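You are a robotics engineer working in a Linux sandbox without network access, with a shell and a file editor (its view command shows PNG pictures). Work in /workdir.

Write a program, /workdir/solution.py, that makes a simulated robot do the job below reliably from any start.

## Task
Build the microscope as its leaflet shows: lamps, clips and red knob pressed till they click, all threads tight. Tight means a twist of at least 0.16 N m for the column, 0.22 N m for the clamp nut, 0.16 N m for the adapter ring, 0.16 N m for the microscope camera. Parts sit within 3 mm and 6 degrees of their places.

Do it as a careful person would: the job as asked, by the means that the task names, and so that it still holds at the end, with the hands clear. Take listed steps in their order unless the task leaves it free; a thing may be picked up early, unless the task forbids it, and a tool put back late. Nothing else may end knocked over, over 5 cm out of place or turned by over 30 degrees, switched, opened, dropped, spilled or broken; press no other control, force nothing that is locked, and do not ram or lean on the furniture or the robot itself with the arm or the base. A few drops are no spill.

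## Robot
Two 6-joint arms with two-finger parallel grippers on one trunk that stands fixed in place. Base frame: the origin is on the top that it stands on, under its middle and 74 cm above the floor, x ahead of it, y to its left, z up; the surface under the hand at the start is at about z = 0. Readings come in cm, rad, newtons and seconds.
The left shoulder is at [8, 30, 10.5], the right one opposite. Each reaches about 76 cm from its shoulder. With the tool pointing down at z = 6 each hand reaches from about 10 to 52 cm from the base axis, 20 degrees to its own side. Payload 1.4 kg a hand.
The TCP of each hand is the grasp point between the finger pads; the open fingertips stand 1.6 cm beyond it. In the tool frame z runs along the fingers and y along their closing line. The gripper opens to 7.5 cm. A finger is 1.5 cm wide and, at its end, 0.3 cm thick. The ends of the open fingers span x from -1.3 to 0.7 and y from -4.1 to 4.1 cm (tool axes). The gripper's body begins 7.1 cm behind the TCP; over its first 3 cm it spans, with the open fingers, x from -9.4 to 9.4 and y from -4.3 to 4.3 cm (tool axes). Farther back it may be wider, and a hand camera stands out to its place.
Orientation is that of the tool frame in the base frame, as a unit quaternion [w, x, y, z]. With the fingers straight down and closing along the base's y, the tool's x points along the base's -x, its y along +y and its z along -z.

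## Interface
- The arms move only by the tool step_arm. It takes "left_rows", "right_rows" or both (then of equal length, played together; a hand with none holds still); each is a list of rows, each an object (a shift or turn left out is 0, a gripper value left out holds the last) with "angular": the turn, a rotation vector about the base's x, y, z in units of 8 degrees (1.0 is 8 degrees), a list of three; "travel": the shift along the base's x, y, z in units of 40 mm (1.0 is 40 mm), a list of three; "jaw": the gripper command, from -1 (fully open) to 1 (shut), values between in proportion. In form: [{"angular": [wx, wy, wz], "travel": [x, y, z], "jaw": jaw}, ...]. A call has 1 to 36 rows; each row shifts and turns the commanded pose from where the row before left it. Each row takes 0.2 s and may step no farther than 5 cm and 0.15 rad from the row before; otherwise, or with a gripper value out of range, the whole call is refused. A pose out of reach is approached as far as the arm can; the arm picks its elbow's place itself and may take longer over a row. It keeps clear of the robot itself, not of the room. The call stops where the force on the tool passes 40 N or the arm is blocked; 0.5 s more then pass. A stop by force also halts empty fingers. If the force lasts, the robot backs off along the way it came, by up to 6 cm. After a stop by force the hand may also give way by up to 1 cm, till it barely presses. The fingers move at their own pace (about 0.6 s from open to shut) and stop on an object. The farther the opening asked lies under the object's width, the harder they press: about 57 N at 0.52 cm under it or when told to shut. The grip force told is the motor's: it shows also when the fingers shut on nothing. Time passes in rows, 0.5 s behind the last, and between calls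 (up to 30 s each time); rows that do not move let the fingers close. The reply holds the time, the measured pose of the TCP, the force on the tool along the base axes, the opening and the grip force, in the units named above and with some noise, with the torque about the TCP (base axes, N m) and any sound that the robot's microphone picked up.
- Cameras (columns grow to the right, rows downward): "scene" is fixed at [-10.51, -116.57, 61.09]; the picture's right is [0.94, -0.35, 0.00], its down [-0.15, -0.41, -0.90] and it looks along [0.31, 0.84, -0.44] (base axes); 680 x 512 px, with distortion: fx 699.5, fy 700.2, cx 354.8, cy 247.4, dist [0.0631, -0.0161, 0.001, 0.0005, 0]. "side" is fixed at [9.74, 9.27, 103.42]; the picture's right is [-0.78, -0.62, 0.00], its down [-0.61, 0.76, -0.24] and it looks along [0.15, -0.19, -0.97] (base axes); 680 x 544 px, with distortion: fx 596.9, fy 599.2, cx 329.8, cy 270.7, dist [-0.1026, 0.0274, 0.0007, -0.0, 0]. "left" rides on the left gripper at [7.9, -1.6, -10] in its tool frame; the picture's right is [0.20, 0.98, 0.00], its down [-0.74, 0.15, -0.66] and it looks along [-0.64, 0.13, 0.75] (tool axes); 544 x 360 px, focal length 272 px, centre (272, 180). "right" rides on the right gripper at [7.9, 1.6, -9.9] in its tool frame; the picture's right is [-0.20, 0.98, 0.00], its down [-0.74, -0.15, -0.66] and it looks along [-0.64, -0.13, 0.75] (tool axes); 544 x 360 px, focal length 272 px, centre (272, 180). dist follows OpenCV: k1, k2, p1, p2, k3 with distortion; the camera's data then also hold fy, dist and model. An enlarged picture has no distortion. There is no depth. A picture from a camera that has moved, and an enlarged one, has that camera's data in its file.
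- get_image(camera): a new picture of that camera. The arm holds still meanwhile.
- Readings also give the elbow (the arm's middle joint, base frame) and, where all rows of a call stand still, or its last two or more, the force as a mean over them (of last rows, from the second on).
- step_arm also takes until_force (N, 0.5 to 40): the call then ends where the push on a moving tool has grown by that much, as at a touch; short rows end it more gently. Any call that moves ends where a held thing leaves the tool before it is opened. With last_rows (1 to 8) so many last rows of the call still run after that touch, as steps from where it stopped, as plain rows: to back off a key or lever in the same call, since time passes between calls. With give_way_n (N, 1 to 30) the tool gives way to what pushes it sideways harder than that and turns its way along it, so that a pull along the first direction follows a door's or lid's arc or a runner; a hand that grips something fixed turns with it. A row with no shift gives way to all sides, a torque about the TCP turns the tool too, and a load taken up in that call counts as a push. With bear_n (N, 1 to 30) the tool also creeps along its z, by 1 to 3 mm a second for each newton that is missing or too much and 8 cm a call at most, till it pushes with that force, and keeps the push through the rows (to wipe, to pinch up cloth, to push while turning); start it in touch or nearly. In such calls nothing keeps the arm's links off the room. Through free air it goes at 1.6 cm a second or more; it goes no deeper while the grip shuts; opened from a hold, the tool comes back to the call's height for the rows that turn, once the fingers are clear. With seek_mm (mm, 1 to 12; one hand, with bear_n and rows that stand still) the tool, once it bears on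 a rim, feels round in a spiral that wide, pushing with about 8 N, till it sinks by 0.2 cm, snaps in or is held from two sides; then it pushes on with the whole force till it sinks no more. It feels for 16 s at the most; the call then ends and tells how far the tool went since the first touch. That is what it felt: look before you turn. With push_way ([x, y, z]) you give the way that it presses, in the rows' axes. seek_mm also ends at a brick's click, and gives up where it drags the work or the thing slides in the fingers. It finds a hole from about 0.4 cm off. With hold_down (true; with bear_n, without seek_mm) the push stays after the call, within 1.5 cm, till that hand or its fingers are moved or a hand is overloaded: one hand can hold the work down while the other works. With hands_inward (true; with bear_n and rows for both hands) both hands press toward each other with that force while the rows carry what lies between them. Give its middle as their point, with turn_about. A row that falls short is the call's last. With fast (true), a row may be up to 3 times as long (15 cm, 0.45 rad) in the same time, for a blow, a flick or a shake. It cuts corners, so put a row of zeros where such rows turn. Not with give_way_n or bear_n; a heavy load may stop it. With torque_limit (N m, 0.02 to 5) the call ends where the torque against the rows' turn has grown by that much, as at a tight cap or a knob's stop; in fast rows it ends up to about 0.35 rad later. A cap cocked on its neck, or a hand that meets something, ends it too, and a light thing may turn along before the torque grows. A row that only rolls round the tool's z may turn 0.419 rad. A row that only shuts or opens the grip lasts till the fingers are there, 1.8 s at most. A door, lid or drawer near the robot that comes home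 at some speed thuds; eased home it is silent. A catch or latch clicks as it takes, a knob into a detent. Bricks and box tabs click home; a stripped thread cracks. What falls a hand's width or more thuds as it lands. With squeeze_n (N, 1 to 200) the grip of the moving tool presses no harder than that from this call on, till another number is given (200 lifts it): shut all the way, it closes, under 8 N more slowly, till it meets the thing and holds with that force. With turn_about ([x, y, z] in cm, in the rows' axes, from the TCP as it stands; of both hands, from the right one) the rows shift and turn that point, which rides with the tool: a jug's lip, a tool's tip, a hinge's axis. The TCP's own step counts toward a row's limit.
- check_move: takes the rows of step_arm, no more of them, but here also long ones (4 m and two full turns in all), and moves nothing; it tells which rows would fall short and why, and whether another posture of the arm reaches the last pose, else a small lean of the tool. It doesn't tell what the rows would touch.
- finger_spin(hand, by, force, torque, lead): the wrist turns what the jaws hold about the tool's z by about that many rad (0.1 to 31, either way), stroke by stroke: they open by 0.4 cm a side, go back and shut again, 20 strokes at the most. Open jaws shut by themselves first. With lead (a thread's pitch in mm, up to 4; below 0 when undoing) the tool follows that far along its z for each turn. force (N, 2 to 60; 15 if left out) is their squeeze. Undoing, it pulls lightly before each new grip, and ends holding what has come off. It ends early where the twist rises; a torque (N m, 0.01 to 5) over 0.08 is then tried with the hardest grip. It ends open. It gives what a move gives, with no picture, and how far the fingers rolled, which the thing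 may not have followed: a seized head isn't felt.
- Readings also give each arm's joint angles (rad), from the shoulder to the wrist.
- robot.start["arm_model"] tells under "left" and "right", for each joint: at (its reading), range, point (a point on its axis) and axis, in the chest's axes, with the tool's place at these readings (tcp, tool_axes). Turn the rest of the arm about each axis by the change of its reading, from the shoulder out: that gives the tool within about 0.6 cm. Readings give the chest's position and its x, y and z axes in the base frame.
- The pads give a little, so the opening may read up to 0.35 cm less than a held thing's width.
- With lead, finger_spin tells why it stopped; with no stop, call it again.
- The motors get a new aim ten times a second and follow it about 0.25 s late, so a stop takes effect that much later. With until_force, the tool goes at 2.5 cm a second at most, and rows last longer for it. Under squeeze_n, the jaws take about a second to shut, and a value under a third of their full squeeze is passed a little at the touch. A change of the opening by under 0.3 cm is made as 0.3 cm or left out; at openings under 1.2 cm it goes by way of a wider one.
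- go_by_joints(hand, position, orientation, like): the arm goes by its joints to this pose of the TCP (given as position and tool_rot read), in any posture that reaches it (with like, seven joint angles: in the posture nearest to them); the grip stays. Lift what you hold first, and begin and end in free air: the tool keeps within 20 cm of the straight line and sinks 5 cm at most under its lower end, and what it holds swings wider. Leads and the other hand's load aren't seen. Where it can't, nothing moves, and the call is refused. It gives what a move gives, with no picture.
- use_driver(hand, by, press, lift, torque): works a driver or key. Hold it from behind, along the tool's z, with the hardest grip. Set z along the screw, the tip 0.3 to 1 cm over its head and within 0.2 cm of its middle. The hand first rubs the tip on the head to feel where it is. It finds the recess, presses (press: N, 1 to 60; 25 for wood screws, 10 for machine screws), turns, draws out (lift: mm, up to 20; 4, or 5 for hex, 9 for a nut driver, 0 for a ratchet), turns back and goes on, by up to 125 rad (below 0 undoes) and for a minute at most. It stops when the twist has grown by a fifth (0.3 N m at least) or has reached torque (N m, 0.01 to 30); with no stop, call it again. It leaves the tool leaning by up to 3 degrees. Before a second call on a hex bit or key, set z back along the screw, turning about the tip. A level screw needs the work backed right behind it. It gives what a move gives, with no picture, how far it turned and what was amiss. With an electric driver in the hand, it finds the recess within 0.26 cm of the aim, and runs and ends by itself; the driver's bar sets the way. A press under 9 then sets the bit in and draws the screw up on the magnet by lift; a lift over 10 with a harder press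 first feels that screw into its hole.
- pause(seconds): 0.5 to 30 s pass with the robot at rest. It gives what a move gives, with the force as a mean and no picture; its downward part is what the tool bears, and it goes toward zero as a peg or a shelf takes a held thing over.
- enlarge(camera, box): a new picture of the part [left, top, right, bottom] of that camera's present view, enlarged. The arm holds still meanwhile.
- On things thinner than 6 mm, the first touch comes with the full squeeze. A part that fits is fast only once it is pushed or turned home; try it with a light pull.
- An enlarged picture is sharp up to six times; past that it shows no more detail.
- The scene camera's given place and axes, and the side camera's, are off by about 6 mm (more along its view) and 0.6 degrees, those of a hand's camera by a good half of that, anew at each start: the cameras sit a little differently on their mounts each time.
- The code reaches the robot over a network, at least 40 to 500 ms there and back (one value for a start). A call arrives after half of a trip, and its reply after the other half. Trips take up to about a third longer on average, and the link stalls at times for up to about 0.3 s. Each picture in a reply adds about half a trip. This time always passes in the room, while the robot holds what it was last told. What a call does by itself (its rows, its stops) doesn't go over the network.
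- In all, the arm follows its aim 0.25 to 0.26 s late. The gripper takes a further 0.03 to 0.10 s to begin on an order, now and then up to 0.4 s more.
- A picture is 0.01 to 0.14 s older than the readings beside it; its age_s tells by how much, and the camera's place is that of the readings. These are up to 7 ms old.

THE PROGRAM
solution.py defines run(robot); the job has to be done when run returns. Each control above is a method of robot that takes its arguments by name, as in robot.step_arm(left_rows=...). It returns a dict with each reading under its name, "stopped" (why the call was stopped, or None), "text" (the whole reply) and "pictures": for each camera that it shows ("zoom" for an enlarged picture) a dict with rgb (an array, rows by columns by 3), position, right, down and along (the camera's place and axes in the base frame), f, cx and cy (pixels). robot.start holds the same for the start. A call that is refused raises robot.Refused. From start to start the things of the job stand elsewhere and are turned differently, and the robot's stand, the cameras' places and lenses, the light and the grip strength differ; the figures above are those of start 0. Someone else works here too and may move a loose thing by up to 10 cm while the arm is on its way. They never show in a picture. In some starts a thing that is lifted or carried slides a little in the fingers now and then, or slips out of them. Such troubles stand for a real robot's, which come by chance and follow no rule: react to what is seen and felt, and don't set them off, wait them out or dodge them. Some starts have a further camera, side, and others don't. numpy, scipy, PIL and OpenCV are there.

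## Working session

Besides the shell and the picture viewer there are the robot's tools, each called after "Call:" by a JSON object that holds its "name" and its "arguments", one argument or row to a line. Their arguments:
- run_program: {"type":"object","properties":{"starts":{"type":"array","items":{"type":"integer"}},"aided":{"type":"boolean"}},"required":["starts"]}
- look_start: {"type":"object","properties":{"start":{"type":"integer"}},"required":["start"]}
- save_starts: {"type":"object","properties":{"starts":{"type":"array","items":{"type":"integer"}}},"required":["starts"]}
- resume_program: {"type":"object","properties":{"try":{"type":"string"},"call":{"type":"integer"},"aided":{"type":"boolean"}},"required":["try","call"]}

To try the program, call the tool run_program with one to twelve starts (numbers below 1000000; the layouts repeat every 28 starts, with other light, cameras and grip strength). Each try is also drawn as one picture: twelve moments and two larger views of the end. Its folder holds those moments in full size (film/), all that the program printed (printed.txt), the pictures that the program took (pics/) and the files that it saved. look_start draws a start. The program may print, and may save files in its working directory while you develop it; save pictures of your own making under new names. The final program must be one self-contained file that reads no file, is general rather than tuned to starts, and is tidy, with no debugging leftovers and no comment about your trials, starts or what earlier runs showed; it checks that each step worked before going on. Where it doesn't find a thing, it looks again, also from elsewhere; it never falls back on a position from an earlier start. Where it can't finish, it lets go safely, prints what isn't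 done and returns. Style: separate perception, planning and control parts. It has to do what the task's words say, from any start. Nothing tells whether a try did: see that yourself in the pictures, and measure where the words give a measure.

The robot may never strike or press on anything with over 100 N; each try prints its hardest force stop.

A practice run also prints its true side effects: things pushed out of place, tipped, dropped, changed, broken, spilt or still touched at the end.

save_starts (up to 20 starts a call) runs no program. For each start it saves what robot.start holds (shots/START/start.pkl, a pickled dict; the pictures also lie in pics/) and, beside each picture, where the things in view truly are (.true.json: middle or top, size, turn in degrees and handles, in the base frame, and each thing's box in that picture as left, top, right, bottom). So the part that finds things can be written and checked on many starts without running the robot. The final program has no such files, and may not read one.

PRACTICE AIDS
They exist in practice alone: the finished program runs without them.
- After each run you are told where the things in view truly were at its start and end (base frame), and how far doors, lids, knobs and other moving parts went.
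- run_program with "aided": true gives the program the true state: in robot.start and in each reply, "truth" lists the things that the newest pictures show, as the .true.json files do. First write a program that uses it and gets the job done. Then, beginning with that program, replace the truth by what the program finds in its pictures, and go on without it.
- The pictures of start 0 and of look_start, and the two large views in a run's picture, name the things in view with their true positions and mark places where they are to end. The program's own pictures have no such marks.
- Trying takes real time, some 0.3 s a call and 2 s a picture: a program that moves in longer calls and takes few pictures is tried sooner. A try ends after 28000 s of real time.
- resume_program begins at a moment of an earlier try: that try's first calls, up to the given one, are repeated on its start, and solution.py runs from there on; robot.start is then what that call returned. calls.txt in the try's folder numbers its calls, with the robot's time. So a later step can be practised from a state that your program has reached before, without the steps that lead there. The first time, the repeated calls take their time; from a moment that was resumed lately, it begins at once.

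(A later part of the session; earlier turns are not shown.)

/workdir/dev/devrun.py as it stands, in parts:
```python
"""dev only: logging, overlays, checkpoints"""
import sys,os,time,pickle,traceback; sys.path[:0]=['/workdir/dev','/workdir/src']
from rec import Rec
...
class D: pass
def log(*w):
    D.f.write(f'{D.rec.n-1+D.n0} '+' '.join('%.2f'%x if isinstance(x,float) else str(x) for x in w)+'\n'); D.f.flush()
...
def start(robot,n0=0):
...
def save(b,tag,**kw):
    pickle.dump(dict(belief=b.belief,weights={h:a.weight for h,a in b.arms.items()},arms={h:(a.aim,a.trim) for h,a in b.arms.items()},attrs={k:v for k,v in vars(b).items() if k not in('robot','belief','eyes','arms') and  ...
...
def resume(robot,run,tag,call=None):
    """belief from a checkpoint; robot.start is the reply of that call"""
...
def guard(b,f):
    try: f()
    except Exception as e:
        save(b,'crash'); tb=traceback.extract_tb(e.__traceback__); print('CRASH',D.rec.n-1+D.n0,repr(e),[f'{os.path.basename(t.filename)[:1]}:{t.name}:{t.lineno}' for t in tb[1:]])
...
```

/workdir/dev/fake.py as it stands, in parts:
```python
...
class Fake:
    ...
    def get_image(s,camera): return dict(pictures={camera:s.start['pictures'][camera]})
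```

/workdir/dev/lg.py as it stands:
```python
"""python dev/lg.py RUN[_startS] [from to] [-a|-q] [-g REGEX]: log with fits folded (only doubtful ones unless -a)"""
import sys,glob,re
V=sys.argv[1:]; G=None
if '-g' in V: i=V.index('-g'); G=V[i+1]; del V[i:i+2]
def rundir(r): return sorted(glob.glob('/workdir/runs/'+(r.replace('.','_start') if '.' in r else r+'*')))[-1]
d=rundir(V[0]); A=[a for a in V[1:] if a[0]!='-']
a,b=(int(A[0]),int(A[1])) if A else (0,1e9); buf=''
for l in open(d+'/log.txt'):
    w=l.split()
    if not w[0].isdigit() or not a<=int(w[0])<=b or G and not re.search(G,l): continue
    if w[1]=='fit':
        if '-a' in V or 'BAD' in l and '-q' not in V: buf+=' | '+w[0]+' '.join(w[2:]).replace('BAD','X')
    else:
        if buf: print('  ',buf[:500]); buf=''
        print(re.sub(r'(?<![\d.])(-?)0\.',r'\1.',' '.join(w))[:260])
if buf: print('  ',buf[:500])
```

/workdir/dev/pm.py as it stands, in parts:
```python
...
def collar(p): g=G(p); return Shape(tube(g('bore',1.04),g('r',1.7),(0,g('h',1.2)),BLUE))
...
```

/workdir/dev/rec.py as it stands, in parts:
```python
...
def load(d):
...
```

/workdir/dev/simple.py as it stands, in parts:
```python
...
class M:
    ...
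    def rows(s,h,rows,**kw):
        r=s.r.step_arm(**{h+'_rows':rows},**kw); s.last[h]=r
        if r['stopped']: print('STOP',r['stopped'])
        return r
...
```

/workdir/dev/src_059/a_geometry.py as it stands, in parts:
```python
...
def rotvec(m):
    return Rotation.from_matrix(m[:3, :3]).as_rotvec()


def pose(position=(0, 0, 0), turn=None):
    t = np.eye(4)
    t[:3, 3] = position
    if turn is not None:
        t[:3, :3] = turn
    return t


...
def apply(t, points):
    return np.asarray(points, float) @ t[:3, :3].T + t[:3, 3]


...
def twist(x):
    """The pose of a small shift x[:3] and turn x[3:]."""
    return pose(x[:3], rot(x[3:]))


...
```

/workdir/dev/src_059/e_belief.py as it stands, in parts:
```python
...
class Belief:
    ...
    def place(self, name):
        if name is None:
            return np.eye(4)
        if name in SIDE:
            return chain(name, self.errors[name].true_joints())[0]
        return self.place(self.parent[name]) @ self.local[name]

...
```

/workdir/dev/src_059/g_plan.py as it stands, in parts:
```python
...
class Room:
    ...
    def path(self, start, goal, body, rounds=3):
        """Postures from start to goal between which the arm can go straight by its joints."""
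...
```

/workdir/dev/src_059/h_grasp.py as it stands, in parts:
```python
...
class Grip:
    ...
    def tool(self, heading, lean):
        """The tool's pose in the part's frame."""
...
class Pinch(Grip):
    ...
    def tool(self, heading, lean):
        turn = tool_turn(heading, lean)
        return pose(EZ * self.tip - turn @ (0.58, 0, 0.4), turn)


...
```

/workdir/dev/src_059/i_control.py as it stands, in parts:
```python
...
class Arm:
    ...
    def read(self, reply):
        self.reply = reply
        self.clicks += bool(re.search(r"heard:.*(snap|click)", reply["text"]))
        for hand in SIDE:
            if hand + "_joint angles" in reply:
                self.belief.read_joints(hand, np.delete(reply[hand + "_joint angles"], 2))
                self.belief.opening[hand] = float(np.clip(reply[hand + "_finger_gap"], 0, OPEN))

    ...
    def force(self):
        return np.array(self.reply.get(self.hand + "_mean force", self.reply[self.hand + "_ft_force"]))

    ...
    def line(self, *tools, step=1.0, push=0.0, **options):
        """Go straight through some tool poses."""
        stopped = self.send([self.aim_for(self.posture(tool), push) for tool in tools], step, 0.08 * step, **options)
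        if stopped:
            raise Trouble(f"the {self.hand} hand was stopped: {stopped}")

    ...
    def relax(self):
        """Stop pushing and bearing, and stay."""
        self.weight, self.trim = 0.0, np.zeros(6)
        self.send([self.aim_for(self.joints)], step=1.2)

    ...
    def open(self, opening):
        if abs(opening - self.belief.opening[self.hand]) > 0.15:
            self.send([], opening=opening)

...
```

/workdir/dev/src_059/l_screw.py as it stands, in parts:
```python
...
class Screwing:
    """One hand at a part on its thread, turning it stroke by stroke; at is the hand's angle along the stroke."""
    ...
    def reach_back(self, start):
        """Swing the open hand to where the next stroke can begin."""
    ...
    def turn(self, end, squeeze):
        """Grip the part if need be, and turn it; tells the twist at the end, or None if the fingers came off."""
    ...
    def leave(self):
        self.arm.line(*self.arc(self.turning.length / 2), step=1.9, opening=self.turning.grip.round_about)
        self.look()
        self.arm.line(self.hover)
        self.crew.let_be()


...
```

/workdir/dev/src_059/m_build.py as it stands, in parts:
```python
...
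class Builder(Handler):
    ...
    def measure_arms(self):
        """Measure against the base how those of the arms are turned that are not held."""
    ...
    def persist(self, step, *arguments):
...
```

```bash
cd /workdir && python - <<EOF
import json
for c in('left','scene'):
    L=json.load(open(f'/workdir/shots/0/pics/000_{c}.true.json')); print(type(L), [(t['name'],t.get('box')) for t in (L if isinstance(L,list) else L['things'])][:16])
EOF
cat src/d_sight.py | sed -n 1,70p; cat src/j_crew.py | sed -n 1,140p
```

```text
<class 'dict'> [('microscope base', None), ('stage plate', None), ('collar', None), ('lamp bracket', None), ('ring light', None), ('spacer tube', None), ('focus arm', None), ('screen bracket', [0, 58, 221, 166]), ('brass washer', None), ('zoom lens', [65, 0, 183, 31]), ('small monitor', None), ('stage clip', None), ('spot lamp', None), ('stage clip', None), ('spot lamp', None), ('dimmer knob', None)]
<class 'dict'> [('microscope base', [321, 232, 457, 291]), ('stage plate', [386, 358, 429, 385]), ('collar', [236, 250, 255, 264]), ('lamp bracket', [307, 225, 353, 248]), ('ring light', [451, 276, 471, 302]), ('spacer tube', None), ('focus arm', [344, 276, 424, 320]), ('screen bracket', [369, 194, 390, 229]), ('brass washer', [372, 337, 392, 349]), ('zoom lens', [321, 179, 337, 217]), ('small monitor', [463, 291, 524, 362]), ('stage clip', [440, 343, 467, 363]), ('spot lamp', [400, 295, 421, 325]), ('stage clip', [461, 357, 489, 378]), ('spot lamp', [419, 307, 441, 339]), ('dimmer knob', [320, 217, 331, 228])]
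from c_kit import *

# =====================================================================================
# Perception, part 1: pictures, and shapes fitted to their edges.
# =====================================================================================


class View:
    """One picture of a hand's camera."""

    def __init__(self, picture, hand, camera, hidden_by=()):
        self.rgb, self.hand, self.camera, self.hidden_by = picture["rgb"], hand, camera, list(hidden_by)
        self.f, self.centre = float(picture["f"]), np.array([picture["cx"], picture["cy"]]) - 0.5
        self.size = np.array(self.rgb.shape[1::-1])
        self.tone = cv2.GaussianBlur(np.log(self.rgb.astype(np.float32) + 25), (0, 0), 0.8)
        self.level = cv2.GaussianBlur(self.rgb.astype(np.float32) / 255, (0, 0), 0.7)

    def reduced(self, times):
        small = cv2.resize(self.rgb, None, fx=1 / times, fy=1 / times, interpolation=cv2.INTER_AREA)
        cx, cy = (self.centre + 0.5) / times
        return View(dict(rgb=small, f=self.f / times, cx=cx, cy=cy), self.hand, self.camera, self.hidden_by)

    def project(self, points):
        c = apply(inv(self.camera), points)
        return self.centre + self.f * c[..., :2] / np.maximum(c[..., 2:], 1e-3)

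    def rays(self, pixels):
        return unit(np.c_[(pixels - self.centre) / self.f, np.ones(len(pixels))]) @ self.camera[:3, :3].T

    def inside(self, pixels, margin=2):
        return ((pixels > margin) & (pixels < self.size - 1 - margin)).all(-1)

    def sample(self, pixels, image=None):
        image = self.tone if image is None else image
        flat = pixels.reshape(-1, 2).astype(np.float32)
        padded = np.vstack([flat, np.zeros((-len(flat) % 1024 or 1024, 2), np.float32)]).reshape(-1, 1024, 2)
        values = cv2.remap(image, padded, None, cv2.INTER_LINEAR, borderMode=cv2.BORDER_REPLICATE)
        return values.reshape(padded.size // 2, -1)[:len(flat)].reshape(*pixels.shape[:-1], values[0, 0].size)

    def motion(self, place, points):
        """How the pixels of a thing's points move with a twist of the thing: (point, 2, 6)."""
        local = inv(self.camera) @ place
        c = apply(local, points)
        slope = np.zeros((len(c), 2, 3))
        slope[:, 0, 0] = slope[:, 1, 1] = 1
        slope[:, :, 2] = -c[:, :2] / c[:, 2:]
        slope = (slope * self.f / c[:, 2, None, None]) @ local[:3, :3]
        return np.concatenate([slope, np.cross(points[:, None], slope)], axis=2)

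    def pixel_size(self, point):
        """The length that a pixel spans at a point."""
        return max(apply(inv(self.camera), point)[2], 5.0) / self.f


class Outline:
    """The edges of a shape that should show in a view, with the colour step expected at each."""

    def __init__(self, view, shape, place, around=(), most=300, rim_only=False):
        eye, scale = view.camera[:3, 3], view.pixel_size(apply(place, shape.middle))
        points, tangents = shape.edges(place, eye, 3.0 * scale)
        keep = np.flatnonzero(view.inside(view.project(apply(place, points)), 4))
        keep = keep[thinned(len(keep), 3 * most)]
        points, tangents = points[keep], tangents[keep]
        world = apply(place, points)
        pixels = view.project(world)
        normals = unit(view.project(world + 0.01 * tangents @ place[:3, :3].T) - pixels)[:, ::-1] * (1, -1)
        probes = np.vstack([pixels + k * normals for k in (0, -1.2, 1.2, -2.6, 2.6)])
        things = [(shape, place), *around, *view.hidden_by]
        length, which, colour = (a.reshape(5, len(points), *a.shape[1:]) for a in cast(things, eye, view.rays(probes)))
        depth = np.linalg.norm(world - eye, axis=1)
from i_control import *

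# =====================================================================================
# Control, part 2: the two arms together, getting about and looking.
# =====================================================================================

TRAY_ZONE = Shape(box((31, 50), (-43, -22), (9, 21), BLACK))
SURVEY = (("left", (33, -9), 1.0), ("left", (38, 12), 1.0), ("left", (20, 8), 1.0), ("left", (22, 26), 1.0),
          ("left", (30, -8), 0.6), ("right", (33, -13), 1.0), ("right", (32, -27), 1.0), ("right", (34, -42), 1.0))
SHOW = np.array([1, 1, 1, 57.3, 57.3, 57.3])


def log(*words):
    pass


def checkpoint(*words):
    pass


class Missing(Trouble):
    """A thing that is not where it was thought to be."""

    def __init__(self, name):
        super().__init__(f"the {name} is not where it should be")
        self.name = name


def rest_postures(hand):
    """Postures that are out of the way, swung out farther and farther."""
    tool = pose(arm_foot(hand) + (19, 5 * SIDE[hand], 21), tool_turn(15 * DEG * SIDE[hand], 24 * DEG))
    return [joints_for(hand, turned(tool, EZ * SIDE[hand] * angle * DEG, arm_foot(hand))) for angle in (0, 25, 50, 75)]


def staleness(way, tried):
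    """How much a direction of view is like those tried."""
    return sum(15 * max(0, way @ old - 0.8) for old in tried)


def points_of(name, place, heights=(-np.inf, np.inf)):
    """Some points on a part, between two heights on it."""
    skin = shape_of(name).skin(1.0)
    skin = skin[(skin[:, 2] > heights[0]) & (skin[:, 2] < heights[1])]
    return apply(place, skin[thinned(len(skin), 60)])


class Crew:
    def __init__(self, robot, belief=None):
        self.belief = belief or Belief()
        self.eyes = Eyes(robot, self.belief)
        self.arms = {hand: Arm(robot, self.belief, hand) for hand in SIDE}
        self.sought = {name: Quest(name, True) for name in ON_TABLE}
        self.sought["tray"].ghosts = [(TRAY_ZONE, np.eye(4))]
        self.unproven, self.swept, self.busy, self.bench = {}, [], set(), None

    def room(self, hand, extra=(), **options):
        """As long as something is sought, the hand keeps above the tallest part."""
        quests = [*self.sought.values(), *self.unproven.values()]
        ghosts = [ghost for quest in quests for ghost in quest.ghosts]
        return Room(self.belief, hand, extra=[*extra, *ghosts], level=9.7 if quests else 0, **options)

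    def may_move(self, hand):
        return hand not in self.busy and not self.belief.held(hand)

    def free_hand(self, spot):
        return min(SIDE, key=lambda hand: (not self.may_move(hand), -SIDE[hand] * (spot[1] + 5)))

    def rise(self, arm):
        """Up from the start pose, straight at first, leaning out as the wrist needs it."""
        tool = arm.tool
        across = np.cross(EZ, unit((tool[:3, 3] - arm_foot(arm.hand)) * (1, 1, 0)))
        stages = [(tool[2, 3] + 2.5, 3), (18, 13)] + [(25.5, 29)] * (arm.hand == "right")
        raised = [(shifted(tool, EZ * (z - tool[2, 3])), lean) for z, lean in stages]
        arm.line(*[turned(t, -across * lean * DEG, t[:3, 3]) for t, lean in raised], step=1.5)

    def park(self, hand, stops=(None,)):
        """Rest an arm well away from some postures of the other one."""
        def apart(q):
            return min(5.0, *[arms_apart(self.belief, {hand: q, OTHER[hand]: stop}) for stop in stops])

        self.arms[hand].go(max(rest_postures(hand), key=apart), self.room(hand))

    def heed(self):
        """A part that has been seen to be gone from its place on the table may now be in the way anywhere."""
        for name in sorted(self.eyes.gone & set(PARTS)):
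            self.eyes.gone.remove(name)
            if self.belief.knows(name) and self.belief.parent[name] is None:
                raise Missing(name)

    def go(self, hand, q, later=()):
        """Move one arm, and first the other one out of its way, also for the tool poses that come later."""
        self.heed()
        arm, other = self.arms[hand], OTHER[hand]
        stops = [q] + [arm.posture(tool) for tool in later]
        if self.may_move(other) and any(arms_apart(self.belief, {hand: s, other: None}) < 4.5 for s in stops):
            self.park(other, stops)
        try:
            arm.go(q, self.room(hand))
        except NoWay:
            if self.may_move(other):
                self.park(other, [*stops, *np.linspace(arm.joints, q, 3)])
            arm.go(q, self.room(hand, apart=2.5))

    def keep_free(self, hand, tools):
        """Keep the other arm out of the space that this one is about to use."""
        arm = self.arms[hand]
        self.swept = [thing for tool in tools for thing in self.belief.arm_things(hand, arm.posture(tool))]

    def withdraw(self, hand, extra=()):
        """Draw a hand straight away from whatever it is close to."""
        arm, room = self.arms[hand], self.room(hand, extra, apart=0.5, daring=True)
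        if room.clearance(arm.joints, room.body()) < 1.2:
            away = way_out(room, arm.tool, room.body())
            with suppress(Trouble):
                arm.line(shifted(arm.tool, -2.5 * arm.tool[:3, 2]) if away is None else away)

    # ---------------------------------------------------------------- finding things

    def view_from(self, hand, points, distance, dislike, things=()):
        """Take a free hand to the best viewpoint for some points that it can get to."""
        arm, room = self.arms[hand], self.room(hand, swept=self.swept, apart=4.0)
        for _, q in zip(range(10 * self.may_move(hand)), viewpoints(room, points, distance, dislike, things)):
            with suppress(NoWay):
                if effort(q, arm.joints) > 3:
                    arm.go(q, self.room(hand), 1)
                return

    def look_at(self, spot, distance, steepness, hand, sure=0.6, tried=()):
        """Look for things round a spot on the table, from another side than those tried."""
        other = OTHER[hand]
        if self.may_move(other) and np.linalg.norm(self.arms[other].tool[:2, 3] - spot[:2]) < 22:
            self.park(other)
        self.view_from(hand, [spot], distance, lambda way: 4 * abs(steepness - way[2]) + staleness(way, tried) / 2)
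        self.look_round(hand, sure)

    def look_round(self, hand, sure=0.6):
        """Look for all that is sought; a smaller thing in the very place of a find was a piece of that one."""
        belief, view = self.belief, self.eyes.picture(hand)
        self.eyes.measure_fingers(view)
        self.eyes.measure_all(view)
```

```bash
cd /workdir && cat > dev/nutlab.py <<'EOF'
"""dev only: what turns when the nut is twisted (aided truth)"""
import sys; sys.path.insert(0,'/workdir/dev')
from devrun import *
class T: cam=None
def zoom(b,point,half,camera='scene'):
    r=D.rec
    if T.cam is None: T.cam=r.get_image(camera=camera)['pictures'][camera]
    c=T.cam; d=point-np.array(c['position']); z=d@np.array(c['along'])
    u=c['cx']+c['f']*(d@np.array(c['right']))/z; v=c['cy']+c['f']*(d@np.array(c['down']))/z
    return r.enlarge(camera=camera,box=[int(u-half),int(v-half),int(u+half),int(v+half)])
def things(r):
    t=r.get('truth') or []
    return t.get('things',t) if isinstance(t,dict) else t
def snap(b,tag,full=False):
    try:
        base=b.belief.place('base'); r=zoom(b,apply(base,np.array([*COLUMN_AT,21.5])),22)
        L=things(r)
        log('SNAP',tag,L if full else ' | '.join('%s %s z%s t%s'%(t['name'],t['yaw'],t['centre'][2],t['tilt']) for t in L))
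    except Exception as e: log('SNAP failed',repr(e))
def hand_angle(s): return -rotvec(s.arm.tool@inv(s.turning.tool(0)))[2]/DEG
def curve(b,s,tag,top=0.55,n=14,step=1.3,squeeze=200,snaps=()):
    s.turn(s.at+np.sign(step)*0.01*DEG,squeeze); t0=hand_angle(s); out=[(0,round(s.twists[-1],2))]; a0=s.at
    for k in range(1,n):
        t=s.turn(a0+k*step*DEG,squeeze); out.append((round(hand_angle(s)-t0,1),None if t is None else round(t,2)))
        if k in snaps: snap(b,'%s %s'%(tag,out[-1]))
        if t is None or t>top: break
    log('AUDIT',tag,' '.join('%s:%s'%o for o in out)); s.arm.relax()
EOF
cat > solution.py <<'EOF'
import sys; sys.path.insert(0,'/workdir/dev')
from nutlab import *
def run(robot):
    robot,b,B,S=resume(robot,'059.135','nut')
    def main():
        snap(b,'start',True); snap(b,'start')
        PARTS['nut'].thread.drags=None; b.measure_arms()
        s=Screwing(b,'nut'); s.reach_back(20*DEG); snap(b,'before')
        curve(b,s,'cw'); snap(b,'after cw')
        s.reach_back(20*DEG); curve(b,s,'cw again',top=0.8,n=12); snap(b,'after cw again')
        s.reach_back(40*DEG); curve(b,s,'ccw',top=0.9,n=20,step=-1.3); snap(b,'after ccw')
        s.reach_back(10*DEG); curve(b,s,'cw back',top=0.6,n=30); snap(b,'after cw back')
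        s.leave(); b.measure_arms()
    guard(b,main)
EOF
python -c "
import sys; sys.path.insert(0,'dev'); import nutlab"; tail -3 runs/059_start135/calls.txt; sed -n 710,715p runs/059_start135/calls.txt | cut -c1-200
```

```text
1159 2121.1 s step_arm
1160 2121.3 s enlarge
1161 2123.8 s step_arm
710 1215.9 s step_arm
711 1217.0 s step_arm
712 1218.9 s step_arm
713 1221.3 s step_arm
714 1224.7 s step_arm
715 1225.0 s get_image
```

Call:
{"name": "resume_program", "arguments": {
  "try": "059_start135",
  "call": 712,
  "aided": true
}}

```text
start 135: the program ran to its end; ended at 1353 s after 106 calls; force stops 0; side effects: none; picture: runs/060_start135/film.png
truly, at the start (base frame, cm): microscope base middle [31.1, -6.2, 2.0], turned -87.0 degrees; stage plate middle [22.4, -41.4, 1.8], turned -86.0 degrees; collar middle [16.8, 17.1, 0.6], turned -122.0 degrees; lamp bracket middle [29.7, 7.7, 1.0], turned -90.0 degrees; ring light middle [41.7, -22.3, 1.1], turned -114.0 degrees; spacer tube middle [30.1, 16.6, 2.3], turned -64.0 degrees; focus arm middle [23.2, -20.4, 2.0], turned -100.0 degrees; screen bracket middle [43.6, 14.3, 0.9], turned -90.0 degrees; brass washer middle [23.5, -33.2, 1.7], turned -86.0 degrees; zoom lens middle [38.5, 27.2, 4.8], turned -96.0 degrees; small monitor middle [37.9, -41.4, 4.4], turned -86.0 degrees; stage clip middle [30.8, -41.4, 1.9], turned -86.0 degrees; spot lamp middle [29.7, -31.7, 4.4], turned -86.0 degrees; stage clip middle [31.1, -45.9, 1.9], turned -86.0 degrees; spot lamp middle [30.1, -36.4, 4.4], turned -86.0 degrees; dimmer knob middle [35.2, 16.0, 0.9], turned -92.0 degrees
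truly, at the end (base frame, cm): microscope base middle [31.1, -6.1, 2.0], turned -87.0 degrees; stage plate middle [28.6, -6.3, 2.3], turned 57.0 degrees; collar middle [38.6, -5.7, 8.2], turned 151.0 degrees; lamp bracket middle [32.8, -6.1, 9.8], turned -87.0 degrees; ring light middle [28.6, -6.3, 10.2], turned -118.0 degrees; spacer tube middle [38.6, -5.7, 13.0], turned -127.0 degrees; focus arm middle [33.2, -6.3, 17.3], turned -84.0 degrees; screen bracket middle [39.0, -12.6, 20.2], turned -86.0 degrees; brass washer middle [38.6, -5.7, 21.0], turned -2.0 degrees; zoom lens middle [38.5, 27.2, 4.8], turned -96.0 degrees; small monitor middle [37.9, -41.4, 4.4], turned -86.0 degrees; stage clip middle [31.0, -4.0, 3.1], turned -87.0 degrees; spot lamp middle [33.8, -0.2, 5.6], turned -86.0 degrees; stage clip middle [31.2, -8.3, 3.1], turned -87.0 degrees; spot lamp middle [34.5, -11.7, 5.6], turned -88.0 degrees; dimmer knob middle [23.0, -12.4, 3.2], turned 168.0 degrees
```

```bash
cd /workdir; grep -v "   fit" runs/060_start135/log.txt | grep -v "^[0-9]* turn" | cut -c1-1500
```

```text
714 SNAP start [{'name': 'microscope base', 'centre': [31.1, -6.1, 2.0], 'size': [16.0, 22.0, 4.0], 'yaw': -87.0, 'tilt': 0, 'foot_top_z': [0.0, 4.0]}, {'name': 'stage plate', 'centre': [28.6, -6.3, 2.3], 'size': [6.0, 6.0, 0.6], 'yaw': 57.0, 'tilt': 0, 'foot_top_z': [2.0, 2.6]}, {'name': 'collar', 'centre': [38.6, -5.7, 8.2], 'size': [3.6, 3.4, 1.2], 'yaw': 151.0, 'tilt': 0, 'foot_top_z': [7.6, 8.8]}, {'name': 'lamp bracket', 'centre': [32.8, -6.0, 9.8], 'size': [6.6, 14.8, 2.0], 'yaw': -87.0, 'tilt': 0, 'foot_top_z': [8.8, 10.8]}, {'name': 'ring light', 'centre': [28.6, -6.3, 10.2], 'size': [5.6, 5.5, 2.2], 'yaw': -119.0, 'tilt': 0, 'foot_top_z': [9.1, 11.3]}, {'name':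 'spacer tube', 'centre': [38.6, -5.7, 13.0], 'size': [3.0, 2.9, 4.5], 'yaw': -127.0, 'tilt': 0, 'foot_top_z': [10.8, 15.3]}, {'name': 'focus arm', 'centre': [33.2, -6.3, 17.3], 'size': [5.6, 14.3, 4.0], 'yaw': -84.0, 'tilt': 0, 'foot_top_z': [15.3, 19.3]}, {'name': 'screen bracket', 'centre': [39.0, -12.6, 20.2], 'size': [17.1, 3.2, 1.8], 'yaw': -87.0, 'tilt': 0, 'foot_top_z': [19.3, 21.1]}, {'name': 'brass washer', 'centre': [38.5, -5.7, 21.0], 'size': [3.0, 3.0, 0.3], 'yaw': -2.0, 'tilt': 0, 'foot_top_z': [20.9, 21.2]}, {'name': 'zoom lens', 'centre': [38.5, 27.2, 4.8], 'size': [4.4, 4.4, 9.5], 'yaw': -96.0, 'tilt': 0, 'foot_top_z': [0.0, 9.5]}, {'name': 'small monitor', 'centre': [37.9, -41.4, 4.4], 'size': [11.0, 1.4, 7.2], 'yaw': -86.0, 'tilt': 0, 'foot_top_z': [0.8, 8.0]}, {'name': 'stage clip', 'centre
715 SNAP start microscope base -87.0 z2.0 t0 | stage plate 57.0 z2.3 t0 | collar 151.0 z8.2 t0 | lamp bracket -87.0 z9.8 t0 | ring light -119.0 z10.2 t0 | spacer tube -127.0 z13.0 t0 | focus arm -84.0 z17.3 t0 | screen bracket -87.0 z20.2 t0 | brass washer -2.0 z21.0 t0 | zoom lens -96.0 z4.8 t0 | small monitor -86.0 z4.4 t0 | stage clip -87.0 z3.1 t0 | spot lamp -86.0 z5.6 t0 | stage clip -87.0 z3.1 t0 | spot lamp -88.0 z5.6 t0 | dimmer knob 168.0 z3.2 t0
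719 ARMS [-0.11  2.38 -0.28] [0.22 0.2  0.42]
723 ARMS [-0.01  2.38  0.18] [0.16 0.14 0.25]
723 TURN nut right 42.00 114.00 0.50
732 SNAP before microscope base -87.0 z2.0 t0 | stage plate 57.0 z2.3 t0 | collar 151.0 z8.2 t0 | lamp bracket -87.0 z9.8 t0 | ring light -119.0 z10.2 t0 | spacer tube -127.0 z13.0 t0 | focus arm -84.0 z17.3 t0 | screen bracket -87.0 z20.2 t0 | brass washer -2.0 z21.0 t0 | zoom lens -96.0 z4.8 t0 | small monitor -86.0 z4.4 t0 | stage clip -87.0 z3.1 t0 | spot lamp -86.0 z5.6 t0 | stage clip -87.0 z3.1 t0 | spot lamp -88.0 z5.6 t0 | dimmer knob 168.0 z3.2 t0
741 AUDIT cw 0:-0.04 0.2:0.24 0.7:0.4 2.1:0.36 3.0:0.28 4.8:0.41 5.5:0.42 6.5:0.54 7.5:0.64
743 SNAP after cw microscope base -87.0 z2.0 t0 | stage plate 57.0 z2.3 t0 | collar 151.0 z8.2 t0 | lamp bracket -87.0 z9.8 t0 | ring light -119.0 z10.2 t0 | spacer tube -128.0 z13.0 t0 | focus arm -85.0 z17.3 t0 | screen bracket -87.0 z20.2 t0 | brass washer -3.0 z21.0 t0 | zoom lens -96.0 z4.8 t0 | small monitor -86.0 z4.4 t0 | stage clip -87.0 z3.1 t0 | spot lamp -86.0 z5.6 t0 | stage clip -87.0 z3.1 t0 | spot lamp -88.0 z5.6 t0 | dimmer knob 168.0 z3.2 t0
756 AUDIT cw again 0:-0.03 0.3:0.16 0.8:0.47 2.2:0.46 3.2:0.45 4.2:0.49 5.5:0.63 6.8:0.6 7.7:0.66 8.6:0.7 9.4:0.81
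758 SNAP after cw again microscope base -87.0 z2.0 t0 | stage plate 57.0 z2.3 t0 | collar 151.0 z8.2 t0 | lamp bracket -87.0 z9.8 t0 | ring light -119.0 z10.2 t0 | spacer tube -128.0 z13.0 t0 | focus arm -85.0 z17.3 t0 | screen bracket -87.0 z20.2 t0 | brass washer -3.0 z21.0 t0 | zoom lens -96.0 z4.8 t0 | small monitor -86.0 z4.4 t0 | stage clip -87.0 z3.1 t0 | spot lamp -86.0 z5.6 t0 | stage clip -87.0 z3.1 t0 | spot lamp -88.0 z5.6 t0 | dimmer knob 168.0 z3.2 t0
780 AUDIT ccw 0:-0.13 -0.4:0.04 -1.5:0.1 -2.3:0.13 -3.7:0.07 -5.0:0.11 -6.3:0.05 -7.5:0.12 -9.0:0.08 -10.1:0.05 -11.5:0.08 -12.9:0.13 -14.3:0.09 -15.9:0.09 -17.1:0.08 -18.7:0.09 -19.5:0.07 -20.8:0.07 -22.5:0.09 -23.6:0.09
782 SNAP after ccw microscope base -87.0 z2.0 t0 | stage plate 57.0 z2.3 t0 | collar 154.0 z8.2 t0 | lamp bracket -83.0 z9.8 t0 | ring light -115.0 z10.2 t0 | spacer tube -123.0 z13.0 t0 | focus arm -79.0 z17.3 t0 | screen bracket -80.0 z20.2 t0 | brass washer 6.0 z21.0 t0 | zoom lens -96.0 z4.8 t0 | small monitor -86.0 z4.4 t0 | stage clip -87.0 z3.1 t0 | spot lamp -86.0 z5.6 t0 | stage clip -87.0 z3.1 t0 | spot lamp -88.0 z5.6 t0 | dimmer knob 168.0 z3.2 t0
805 AUDIT cw back 0:-0.08 0.4:0.07 1.8:0.1 2.8:0.08 4.3:0.11 5.2:0.12 6.7:0.12 8.1:0.11 9.0:0.08 10.7:0.14 11.6:0.12 13.1:0.09 14.5:0.12 16.1:0.1 17.6:0.14 18.9:0.18 19.6:0.14 21.0:0.09 22.8:0.24 23.0:0.57 23.3:0.67
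807 SNAP after cw back microscope base -87.0 z2.0 t0 | stage plate 57.0 z2.3 t0 | collar 151.0 z8.2 t0 | lamp bracket -87.0 z9.8 t0 | ring light -118.0 z10.2 t0 | spacer tube -127.0 z13.0 t0 | focus arm -84.0 z17.3 t0 | screen bracket -86.0 z20.2 t0 | brass washer -2.0 z21.0 t0 | zoom lens -96.0 z4.8 t0 | small monitor -86.0 z4.4 t0 | stage clip -87.0 z3.1 t0 | spot lamp -86.0 z5.6 t0 | stage clip -87.0 z3.1 t0 | spot lamp -88.0 z5.6 t0 | dimmer knob 168.0 z3.2 t0
814 ARMS [0.18 2.59 0.57] [0.22 0.23 0.4 ]
818 ARMS [0.2  2.58 0.75] [0.15 0.15 0.25]
```

```bash
cd /workdir
cat > solution.py <<'EOF'
import sys; sys.path.insert(0,'/workdir/dev')
from nutlab import *
def run(robot):
    b=Builder(start(robot))
    def main():
        b.persist(b.survey); b.persist(b.install,'column'); save(b,'column')
        s=Screwing(b,'column'); s.reach_back(40*DEG)
        curve(b,s,'cw',top=0.35,n=8,squeeze=200)
        s.reach_back(60*DEG); curve(b,s,'ccw',top=0.9,n=20,step=-1.3)
        s.reach_back(30*DEG); curve(b,s,'cw back',top=0.6,n=32)
        s.reach_back(60*DEG); curve(b,s,'ccw 2',top=0.9,n=20,step=-1.3)
        s.reach_back(30*DEG); curve(b,s,'cw back 2',top=0.6,n=32)
        s.leave()
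    guard(b,main)
EOF
```

```text
(no output)
```

Call:
{"name": "run_program", "arguments": {
  "starts": [135,128]
}}

```text
start 135: the program ran to its end; ended at 441 s after 260 calls; force stops 0; side effects: none; picture: runs/061_start135/film.png
truly, at the start (base frame, cm): microscope base middle [31.1, -6.2, 2.0], turned -87.0 degrees; stage plate middle [22.4, -41.4, 1.8], turned -86.0 degrees; collar middle [16.8, 17.1, 0.6], turned -122.0 degrees; lamp bracket middle [29.7, 7.7, 1.0], turned -90.0 degrees; ring light middle [41.7, -22.3, 1.1], turned -114.0 degrees; spacer tube middle [30.1, 16.6, 2.3], turned -64.0 degrees; focus arm middle [23.2, -20.4, 2.0], turned -100.0 degrees; screen bracket middle [43.6, 14.3, 0.9], turned -90.0 degrees; brass washer middle [23.5, -33.2, 1.7], turned -86.0 degrees; zoom lens middle [38.5, 27.2, 4.8], turned -96.0 degrees; small monitor middle [37.9, -41.4, 4.4], turned -86.0 degrees; stage clip middle [30.8, -41.4, 1.9], turned -86.0 degrees; spot lamp middle [29.7, -31.7, 4.4], turned -86.0 degrees; stage clip middle [31.1, -45.9, 1.9], turned -86.0 degrees; spot lamp middle [30.1, -36.4, 4.4], turned -86.0 degrees; dimmer knob middle [35.2, 16.0, 0.9], turned -92.0 degrees
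truly, at the end (base frame, cm): microscope base middle [31.1, -6.2, 2.0], turned -87.0 degrees; stage plate middle [22.4, -41.5, 1.8], turned -86.0 degrees; collar middle [16.8, 17.1, 0.6], turned -122.0 degrees; lamp bracket middle [29.7, 7.7, 1.0], turned -90.0 degrees; ring light middle [41.7, -22.3, 1.1], turned -114.0 degrees; spacer tube middle [30.1, 16.6, 2.3], turned -64.0 degrees; focus arm middle [23.2, -20.4, 2.0], turned -100.0 degrees; screen bracket middle [43.6, 14.3, 0.9], turned -90.0 degrees; brass washer middle [23.5, -33.2, 1.7], turned -86.0 degrees; zoom lens middle [38.5, 27.2, 4.8], turned -96.0 degrees; small monitor middle [37.9, -41.4, 4.4], turned -86.0 degrees; stage clip middle [30.8, -41.4, 1.9], turned -86.0 degrees; spot lamp middle [29.7, -31.7, 4.4], turned -86.0 degrees; stage clip middle [31.1, -45.9, 1.9], turned -86.0 degrees; spot lamp middle [30.0, -36.4, 4.4], turned -86.0 degrees; dimmer knob middle [35.2, 16.0, 0.9], turned -92.0 degrees

start 128: the program ran to its end; ended at 499 s after 293 calls; force stops 0; side effects: none; picture: runs/061_start128/film.png
truly, at the start (base frame, cm): microscope base middle [36.2, -8.0, 2.0], turned -87.0 degrees; stage plate middle [19.7, -42.5, 1.8], turned -91.0 degrees; collar middle [12.5, 5.8, 0.6], turned -91.0 degrees; lamp bracket middle [31.1, 7.1, 1.0], turned -80.0 degrees; ring light middle [37.6, -26.1, 1.1], turned -84.0 degrees; spacer tube middle [30.3, 15.4, 2.3], turned -127.0 degrees; focus arm middle [25.2, -24.0, 2.0], turned -77.0 degrees; screen bracket middle [44.1, 11.7, 0.9], turned -91.0 degrees; brass washer middle [21.5, -34.4, 1.7], turned -91.0 degrees; zoom lens middle [33.9, 23.5, 4.8], turned -76.0 degrees; small monitor middle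 [35.0, -43.9, 4.4], turned -91.0 degrees; stage clip middle [28.0, -43.2, 1.9], turned -91.0 degrees; spot lamp middle [27.8, -33.5, 4.4], turned -91.0 degrees; stage clip middle [27.9, -47.7, 1.9], turned -91.0 degrees; spot lamp middle [27.7, -38.2, 4.4], turned -91.0 degrees; dimmer knob middle [38.3, 16.0, 0.9], turned -94.0 degrees
truly, at the end (base frame, cm): microscope base middle [36.2, -8.0, 2.0], turned -87.0 degrees; stage plate middle [19.6, -42.5, 1.8], turned -91.0 degrees; collar middle [12.5, 5.8, 0.6], turned -91.0 degrees; lamp bracket middle [31.1, 7.1, 1.0], turned -80.0 degrees; ring light middle [37.6, -26.1, 1.1], turned -84.0 degrees; spacer tube middle [30.3, 15.4, 2.3], turned -127.0 degrees; focus arm middle [25.2, -24.0, 2.0], turned -77.0 degrees; screen bracket middle [44.1, 11.7, 0.9], turned -91.0 degrees; brass washer middle [21.4, -34.4, 1.7], turned -91.0 degrees; zoom lens middle [33.9, 23.5, 4.8], turned -76.0 degrees; small monitor middle [35.0, -43.9, 4.4], turned -91.0 degrees; stage clip middle [28.0, -43.2, 1.9], turned -91.0 degrees; spot lamp middle [27.8, -33.5, 4.4], turned -91.0 degrees; stage clip middle [27.9, -47.7, 1.9], turned -91.0 degrees; spot lamp middle [27.7, -38.2, 4.4], turned -91.0 degrees; dimmer knob middle [38.3, 16.0, 0.9], turned -94.0 degrees
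```

```bash
cd /workdir; for s in 135 128; do grep -E "AUDIT|SAVED|TURN|TROUBLE" runs/061_start$s/log.txt | cut -c1-600; done
```

```text
72 TURN column right 42.00 144.00 13
132 SAVED column wall 249 cpu 52
132 TURN column right 35.00 144.00 13
141 AUDIT cw 0:-0.04 0.0:0.12 0.3:0.42
164 AUDIT ccw 0:-0.09 -0.2:0.23 -0.9:0.33 -1.8:0.25 -3.3:0.25 -4.6:0.23 -5.8:0.31 -7.1:0.21 -8.3:0.27 -9.3:0.18 -10.8:0.17 -12.6:0.15 -13.2:0.21 -14.7:0.14 -16.6:0.22 -17.8:0.21 -19.6:0.11 -20.4:0.12 -22.0:0.13 -23.5:0.13
199 AUDIT cw back 0:-0.02 0.6:0.07 1.3:0.05 2.6:0.1 3.8:0.09 5.1:0.11 6.3:0.11 7.4:0.08 8.8:0.11 10.1:0.11 11.5:0.17 12.8:0.18 14.0:0.13 15.4:0.14 16.0:0.18 17.6:0.25 19.0:0.18 20.3:0.37 21.3:0.29 22.6:0.28 23.8:0.29 25.0:0.21 26.5:0.31 27.2:0.3 28.8:0.4 30.0:0.46 31.1:0.5 31.9:0.43 33.2:0.54 34.0:0.52 35.2:0.52 37.3:0.42
222 AUDIT ccw 2 0:0.07 -0.1:0.2 -1.1:0.23 -2.4:0.17 -3.8:0.22 -5.2:0.25 -6.0:0.27 -7.3:0.37 -8.4:0.29 -10.0:0.24 -11.1:0.27 -12.9:0.23 -14.4:0.15 -15.2:0.22 -16.7:0.11 -18.1:0.16 -19.5:0.14 -21.0:0.15 -22.3:0.09 -23.8:0.08
256 AUDIT cw back 2 0:0.01 0.4:0.08 1.6:0.09 2.9:0.09 4.4:0.1 5.6:0.1 6.8:0.17 7.9:0.15 8.9:0.1 10.2:0.06 11.7:0.14 12.9:0.19 14.6:0.24 15.4:0.21 16.8:0.22 18.2:0.19 19.4:0.24 20.6:0.22 22.0:0.33 22.8:0.25 24.2:0.24 25.5:0.39 26.7:0.33 27.5:0.34 28.5:0.36 29.7:0.41 30.6:0.37 32.4:0.48 33.5:0.51 34.7:0.49 35.3:0.6
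74 TURN column right 63.00 144.00 7
159 SAVED column wall 292 cpu 52
159 TURN column right 63.00 144.00 7
173 AUDIT cw 0:-0.15 0.5:0.32 1.4:0.31 2.8:0.19 3.9:0.35 5.4:0.32 6.3:0.32 7.5:0.3
196 AUDIT ccw 0:-0.15 -0.0:0.3 -1.3:0.33 -2.3:0.29 -3.5:0.33 -4.9:0.28 -6.2:0.29 -7.3:0.23 -8.6:0.24 -9.8:0.33 -11.6:0.23 -12.9:0.24 -14.5:0.17 -15.8:0.18 -16.9:0.18 -18.2:0.13 -19.5:0.15 -20.8:0.1 -22.1:0.17 -23.5:0.12
231 AUDIT cw back 0:-0.09 0.7:0.07 2.0:0.07 3.3:0.09 4.2:0.08 5.6:0.06 7.2:0.09 8.5:0.12 9.5:0.13 11.0:0.24 12.2:0.16 13.5:0.16 14.9:0.16 16.3:0.13 17.3:0.18 18.6:0.2 20.0:0.16 21.2:0.23 22.7:0.28 23.8:0.15 25.1:0.25 26.6:0.3 27.5:0.26 29.2:0.27 30.4:0.25 32.0:0.25 33.3:0.29 34.4:0.29 35.4:0.35 36.5:0.28 38.0:0.29 39.2:0.44
254 AUDIT ccw 2 0:0.12 -0.6:0.26 -1.7:0.26 -3.0:0.31 -4.5:0.3 -5.7:0.17 -6.7:0.26 -8.5:0.25 -9.7:0.26 -11.3:0.13 -12.5:0.21 -13.9:0.21 -14.9:0.24 -16.8:0.19 -18.0:0.13 -19.2:0.1 -20.5:0.13 -21.8:0.09 -23.2:0.14 -24.0:0.09
289 AUDIT cw back 2 0:-0.16 0.7:0.02 2.1:0.1 3.1:0.06 4.4:0.07 5.6:0.04 6.8:0.13 8.4:0.07 10.0:0.07 10.9:0.14 12.3:0.12 13.6:0.18 15.3:0.2 15.9:0.16 17.4:0.18 18.9:0.27 19.9:0.24 21.4:0.22 22.4:0.27 23.5:0.21 25.1:0.33 26.2:0.3 27.6:0.22 28.8:0.26 30.5:0.28 31.4:0.26 33.1:0.3 34.0:0.34 35.8:0.27 36.6:0.44 38.0:0.43 39.0:0.44
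```

```bash
cd /workdir
cat > t93.py <<'EOF'
import glob,re,numpy as np,sys
for d in sorted(glob.glob('runs/05[89]_start*')):
    L=open(d+'/log.txt').read().split('\n'); on=False; rows=[]
    for l in L:
        w=l.split()
        if len(w)>2 and w[1]=='TURN' and w[2]=='nut' and not rows: on=True; hand=w[3:6]
        if len(w)>2 and w[1]=='SAVED' and w[2]=='nut': on=False
        if on and len(w)>2 and w[1]=='turn': rows.append((float(w[2]),np.nan if w[3]=='None' else float(w[3]),float(w[-2])))
    if rows:
        r=np.array(rows); k=np.argmax(r[:,1]>0.24)
        print(d[5:],hand,'h0 %.2f'%r[0,2],'deg to stop %d'%r[:k+1,0].sum(),'h %.2f'%r[-1,2],' '.join('%.2f'%t for t in r[max(0,k-9):,1]))
EOF
python t93.py; python dev/lg.py 059.135 859 962 -g 'turn' | tail -22 | cut -c1-100
```

```text
058_start112 ['left', '63.00', '90.00'] h0 0.74 deg to stop 2250 h 0.02 0.07 0.15 0.13 0.05 0.12 0.16 0.11 0.17 0.20 0.38 0.47
058_start113 ['left', '56.00', '96.00'] h0 0.75 deg to stop 2208 h 0.00 -0.01 0.05 0.08 -0.06 0.10 0.09 0.12 0.10 0.16 0.34 0.14 0.15 0.66 0.40
058_start114 ['left', '56.00', '96.00'] h0 0.78 deg to stop 2239 h 0.01 0.01 0.09 0.09 0.07 0.04 0.17 0.14 0.16 0.12 0.25 0.17 0.52 0.55
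058_start115 ['left', '56.00', '108.00'] h0 0.77 deg to stop 2268 h 0.03 0.05 0.07 0.10 0.05 0.11 0.11 0.09 0.12 0.17 0.50 0.52
058_start117 ['left', '56.00', '108.00'] h0 0.77 deg to stop 2214 h 0.06 0.10 0.02 0.13 0.13 0.13 0.12 0.23 0.11 0.20 0.53 0.44
058_start118 ['left', '56.00', '90.00'] h0 0.73 deg to stop 2160 h -0.10 0.03 0.08 0.03 0.16 0.07 0.10 0.13 0.14 0.12 0.37 0.21 0.13 0.12 0.50 0.81
058_start119 ['left', '63.00', '96.00'] h0 0.99 deg to stop 2272 h 0.04 0.05 0.15 0.09 0.07 0.10 0.22 0.23 0.11 0.20 0.60 0.54
058_start120 ['left', '63.00', '72.00'] h0 0.80 deg to stop 2208 h -0.02 0.19 0.09 0.11 0.09 0.12 0.08 0.11 0.14 0.13 0.48 0.60
058_start121 ['left', '49.00', '102.00'] h0 0.81 deg to stop 2244 h 0.12 0.03 -0.04 0.06 0.15 0.06 0.11 0.24 0.11 0.20 0.44 0.41
058_start122 ['left', '56.00', '78.00'] h0 0.75 deg to stop 2288 h 0.04 0.06 0.06 0.09 0.14 0.10 0.13 0.19 0.18 0.20 0.33 0.63
058_start123 ['left', '56.00', '102.00'] h0 0.74 deg to stop 2278 h 0.02 0.10 0.15 0.05 0.02 0.09 0.14 0.13 0.17 0.18 0.65 0.70
059_start126 ['left', '56.00', '96.00'] h0 0.78 deg to stop 2208 h 0.10 0.00 0.09 0.01 0.08 0.09 0.10 0.09 0.11 0.12 0.51 0.62
059_start127 ['left', '56.00', '90.00'] h0 0.93 deg to stop 2981 h -0.26 0.05 0.08 0.02 0.07 0.07 0.05 0.06 -0.01 0.11 0.25 0.16 0.25 0.28 0.42 0.78
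059_start128 ['left', '63.00', '90.00'] h0 1.01 deg to stop 2280 h 0.03 0.10 0.11 0.08 0.12 0.13 0.12 0.18 0.14 0.19 0.44 0.45
059_start129 ['left', '63.00', '120.00'] h0 0.78 deg to stop 2190 h 0.11 0.02 0.06 0.01 0.12 0.03 0.07 0.18 0.15 0.11 0.47 0.50
059_start131 ['left', '56.00', '90.00'] h0 0.78 deg to stop 2250 h 0.03 0.10 0.08 0.04 0.09 0.16 0.17 0.14 0.12 0.15 0.54 0.84
059_start133 ['left', '56.00', '114.00'] h0 0.80 deg to stop 2251 h 0.08 0.06 0.04 0.02 0.10 0.09 0.12 0.09 0.14 0.13 0.42 0.50
059_start134 ['left', '56.00', '120.00'] h0 0.75 deg to stop 2220 h 0.07 0.09 0.09 0.05 -0.10 0.06 0.17 0.17 0.05 0.11 0.67 0.25
059_start135 ['left', '56.00', '114.00'] h0 0.73 deg to stop 2194 h 0.07 0.09 0.09 0.05 0.11 0.12 0.14 0.10 0.14 0.07 0.52 0.60
886 turn 89.93 .07 [ .1 -2.5 .3] -.82 .16 4.77
889 turn 90.05 .04 [ .8 -1.3 1.3] -.95 .15 4.77
892 turn 89.76 .02 [1.3 .1 1.6] -.99 .17 4.77
895 turn 89.93 .00 [.6 1.6 4.7] -.69 .13 4.77
898 turn 90.25 .02 [-.1 -.1 2.5] -.37 .11 4.77
901 turn 89.53 .02 [-.7 -.8 -.4] -.23 .07 4.77
904 turn 90.91 .07 [ .5 -1.3 -.3] -.58 .09 4.77
907 turn 88.99 .01 [ .9 -.9 -.3] -.73 .07 4.77
910 turn 91.11 -.01 [.7 1. 2.4] -.31 .02 4.77
913 turn 91.29 .08 [ .7 -1.2 1. ] -.22 .03 4.77
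916 turn 89.13 .04 [-.1 2.3 3.7] .00 -.03 4.77
919 turn 90.86 .01 [-.3 -.6 1.7] -.46 .03 4.77
922 turn -18.23 .03 [-3.6 -1.4 1. ] -.26 -.01 4.77
932 turn 9.82 .18 [ 1.3 -.2 3.5] -.17 .02 4.77
933 turn 9.82 .25 [ 1.4 -.7 2.3] -.17 .02 4.77
934 turn 9.82 .26 [ .6 -.3 2.9] -.17 .02 4.77
935 turn 9.82 .29 [.9 .3 2. ] -.17 .02 4.77
936 turn 9.82 .26 [ 1.4 -.5 2.5] -.17 .02 4.77
937 turn 9.82 .47 [ 2.2 -.4 2.9] -.17 .02 4.77
940 turn -58.91 .05 [-1.2 -1.4 .9] -.17 .02 4.77
942 turn 9.82 .45 [.9 .2 3.3] -.17 .02 4.77
953 turn 92.56 .02 [-.3 -.7 1.4] -.66 -.04 4.77
```

```bash
cd /workdir && cat > solution.py <<'EOF'
import sys; sys.path.insert(0,'/workdir/dev')
from nutlab import *
def run(robot):
    robot,b,B,S=resume(robot,'059.135','nut')
    def swing(s,a0,a1,n=1):
        s.arm.line(*s.arc(a0*DEG),step=1.9,opening=s.turning.grip.round_about); s.at=a0*DEG
        s.turn(s.at+0.01*DEG,200); t0=hand_angle(s); out=[]
        for a in np.linspace(a0,a1,n+1)[1:]:
            t=s.turn(a*DEG,200); out.append('%.1f:%.2f'%((hand_angle(s)-t0+180)%360-180,t))
            if t>0.45: break
        s.arm.relax(); log('AUDIT',a0,a1,' '.join(out))
    def main():
        PARTS['nut'].thread.drags=None
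        s=Screwing(b,'nut'); s.reach_back(20*DEG)
        # pushed down hard while twisting
        s.turn(s.at+0.01*DEG,200); t0=hand_angle(s); out=[]
        for k in range(1,8):
            s.arm.line(s.turning.tool(s.at+k*1.5*DEG,s.height),push=22,step=0.5,rest=1); out.append('%.1f:%.2f/%.0f'%(hand_angle(s)-t0,s.arm.twist(B.place('nut')[:3,3]),s.arm.force[2]))
        log('AUDIT pushed',' '.join(out)); s.arm.relax(); s.at+=10*DEG; snap(b,'pushed')
        swing(s,105,95,5); swing(s,105,5); swing(s,105,5); swing(s,105,5); snap(b,'back')
        swing(s,5,105); swing(s,5,105); swing(s,5,75); swing(s,5,105,34); snap(b,'forth')
        swing(s,60,40,10); swing(s,20,60,20)
    guard(b,main)
EOF
```

```text
(no output)
```

Call:
{"name": "resume_program", "arguments": {
  "try": "059_start135",
  "call": 712,
  "aided": true
}}

```text
start 135: the program ran to its end; ended at 1409 s after 126 calls; force stops 0; side effects: scope nut is still touched; picture: runs/062_start135/film.png
truly, at the start (base frame, cm): microscope base middle [31.1, -6.2, 2.0], turned -87.0 degrees; stage plate middle [22.4, -41.4, 1.8], turned -86.0 degrees; collar middle [16.8, 17.1, 0.6], turned -122.0 degrees; lamp bracket middle [29.7, 7.7, 1.0], turned -90.0 degrees; ring light middle [41.7, -22.3, 1.1], turned -114.0 degrees; spacer tube middle [30.1, 16.6, 2.3], turned -64.0 degrees; focus arm middle [23.2, -20.4, 2.0], turned -100.0 degrees; screen bracket middle [43.6, 14.3, 0.9], turned -90.0 degrees; brass washer middle [23.5, -33.2, 1.7], turned -86.0 degrees; zoom lens middle [38.5, 27.2, 4.8], turned -96.0 degrees; small monitor middle [37.9, -41.4, 4.4], turned -86.0 degrees; stage clip middle [30.8, -41.4, 1.9], turned -86.0 degrees; spot lamp middle [29.7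, -31.7, 4.4], turned -86.0 degrees; stage clip middle [31.1, -45.9, 1.9], turned -86.0 degrees; spot lamp middle [30.1, -36.4, 4.4], turned -86.0 degrees; dimmer knob middle [35.2, 16.0, 0.9], turned -92.0 degrees
truly, at the end (base frame, cm): microscope base middle [31.1, -6.1, 2.0], turned -87.0 degrees; stage plate middle [28.6, -6.3, 2.3], turned 57.0 degrees; collar middle [38.6, -5.7, 8.2], turned 141.0 degrees; lamp bracket middle [32.9, -4.7, 9.8], turned -101.0 degrees; ring light middle [28.8, -3.9, 10.2], turned -132.0 degrees; spacer tube middle [38.6, -5.7, 13.0], turned -145.0 degrees; focus arm middle [33.4, -4.2, 17.3], turned -106.0 degrees; screen bracket middle [36.3, -12.2, 20.2], turned -110.0 degrees; brass washer middle [38.6, -5.8, 21.0], turned -32.0 degrees; zoom lens middle [38.5, 27.2, 4.8], turned -96.0 degrees; small monitor middle [37.9, -41.4, 4.4], turned -86.0 degrees; stage clip middle [31.0, -4.0, 3.1], turned -87.0 degrees; spot lamp middle [33.8, -0.2, 5.6], turned -86.0 degrees; stage clip middle [31.2, -8.3, 3.1], turned -87.0 degrees; spot lamp middle [34.5, -11.7, 5.6], turned -88.0 degrees; dimmer knob middle [23.0, -12.4, 3.2], turned 168.0 degrees
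```

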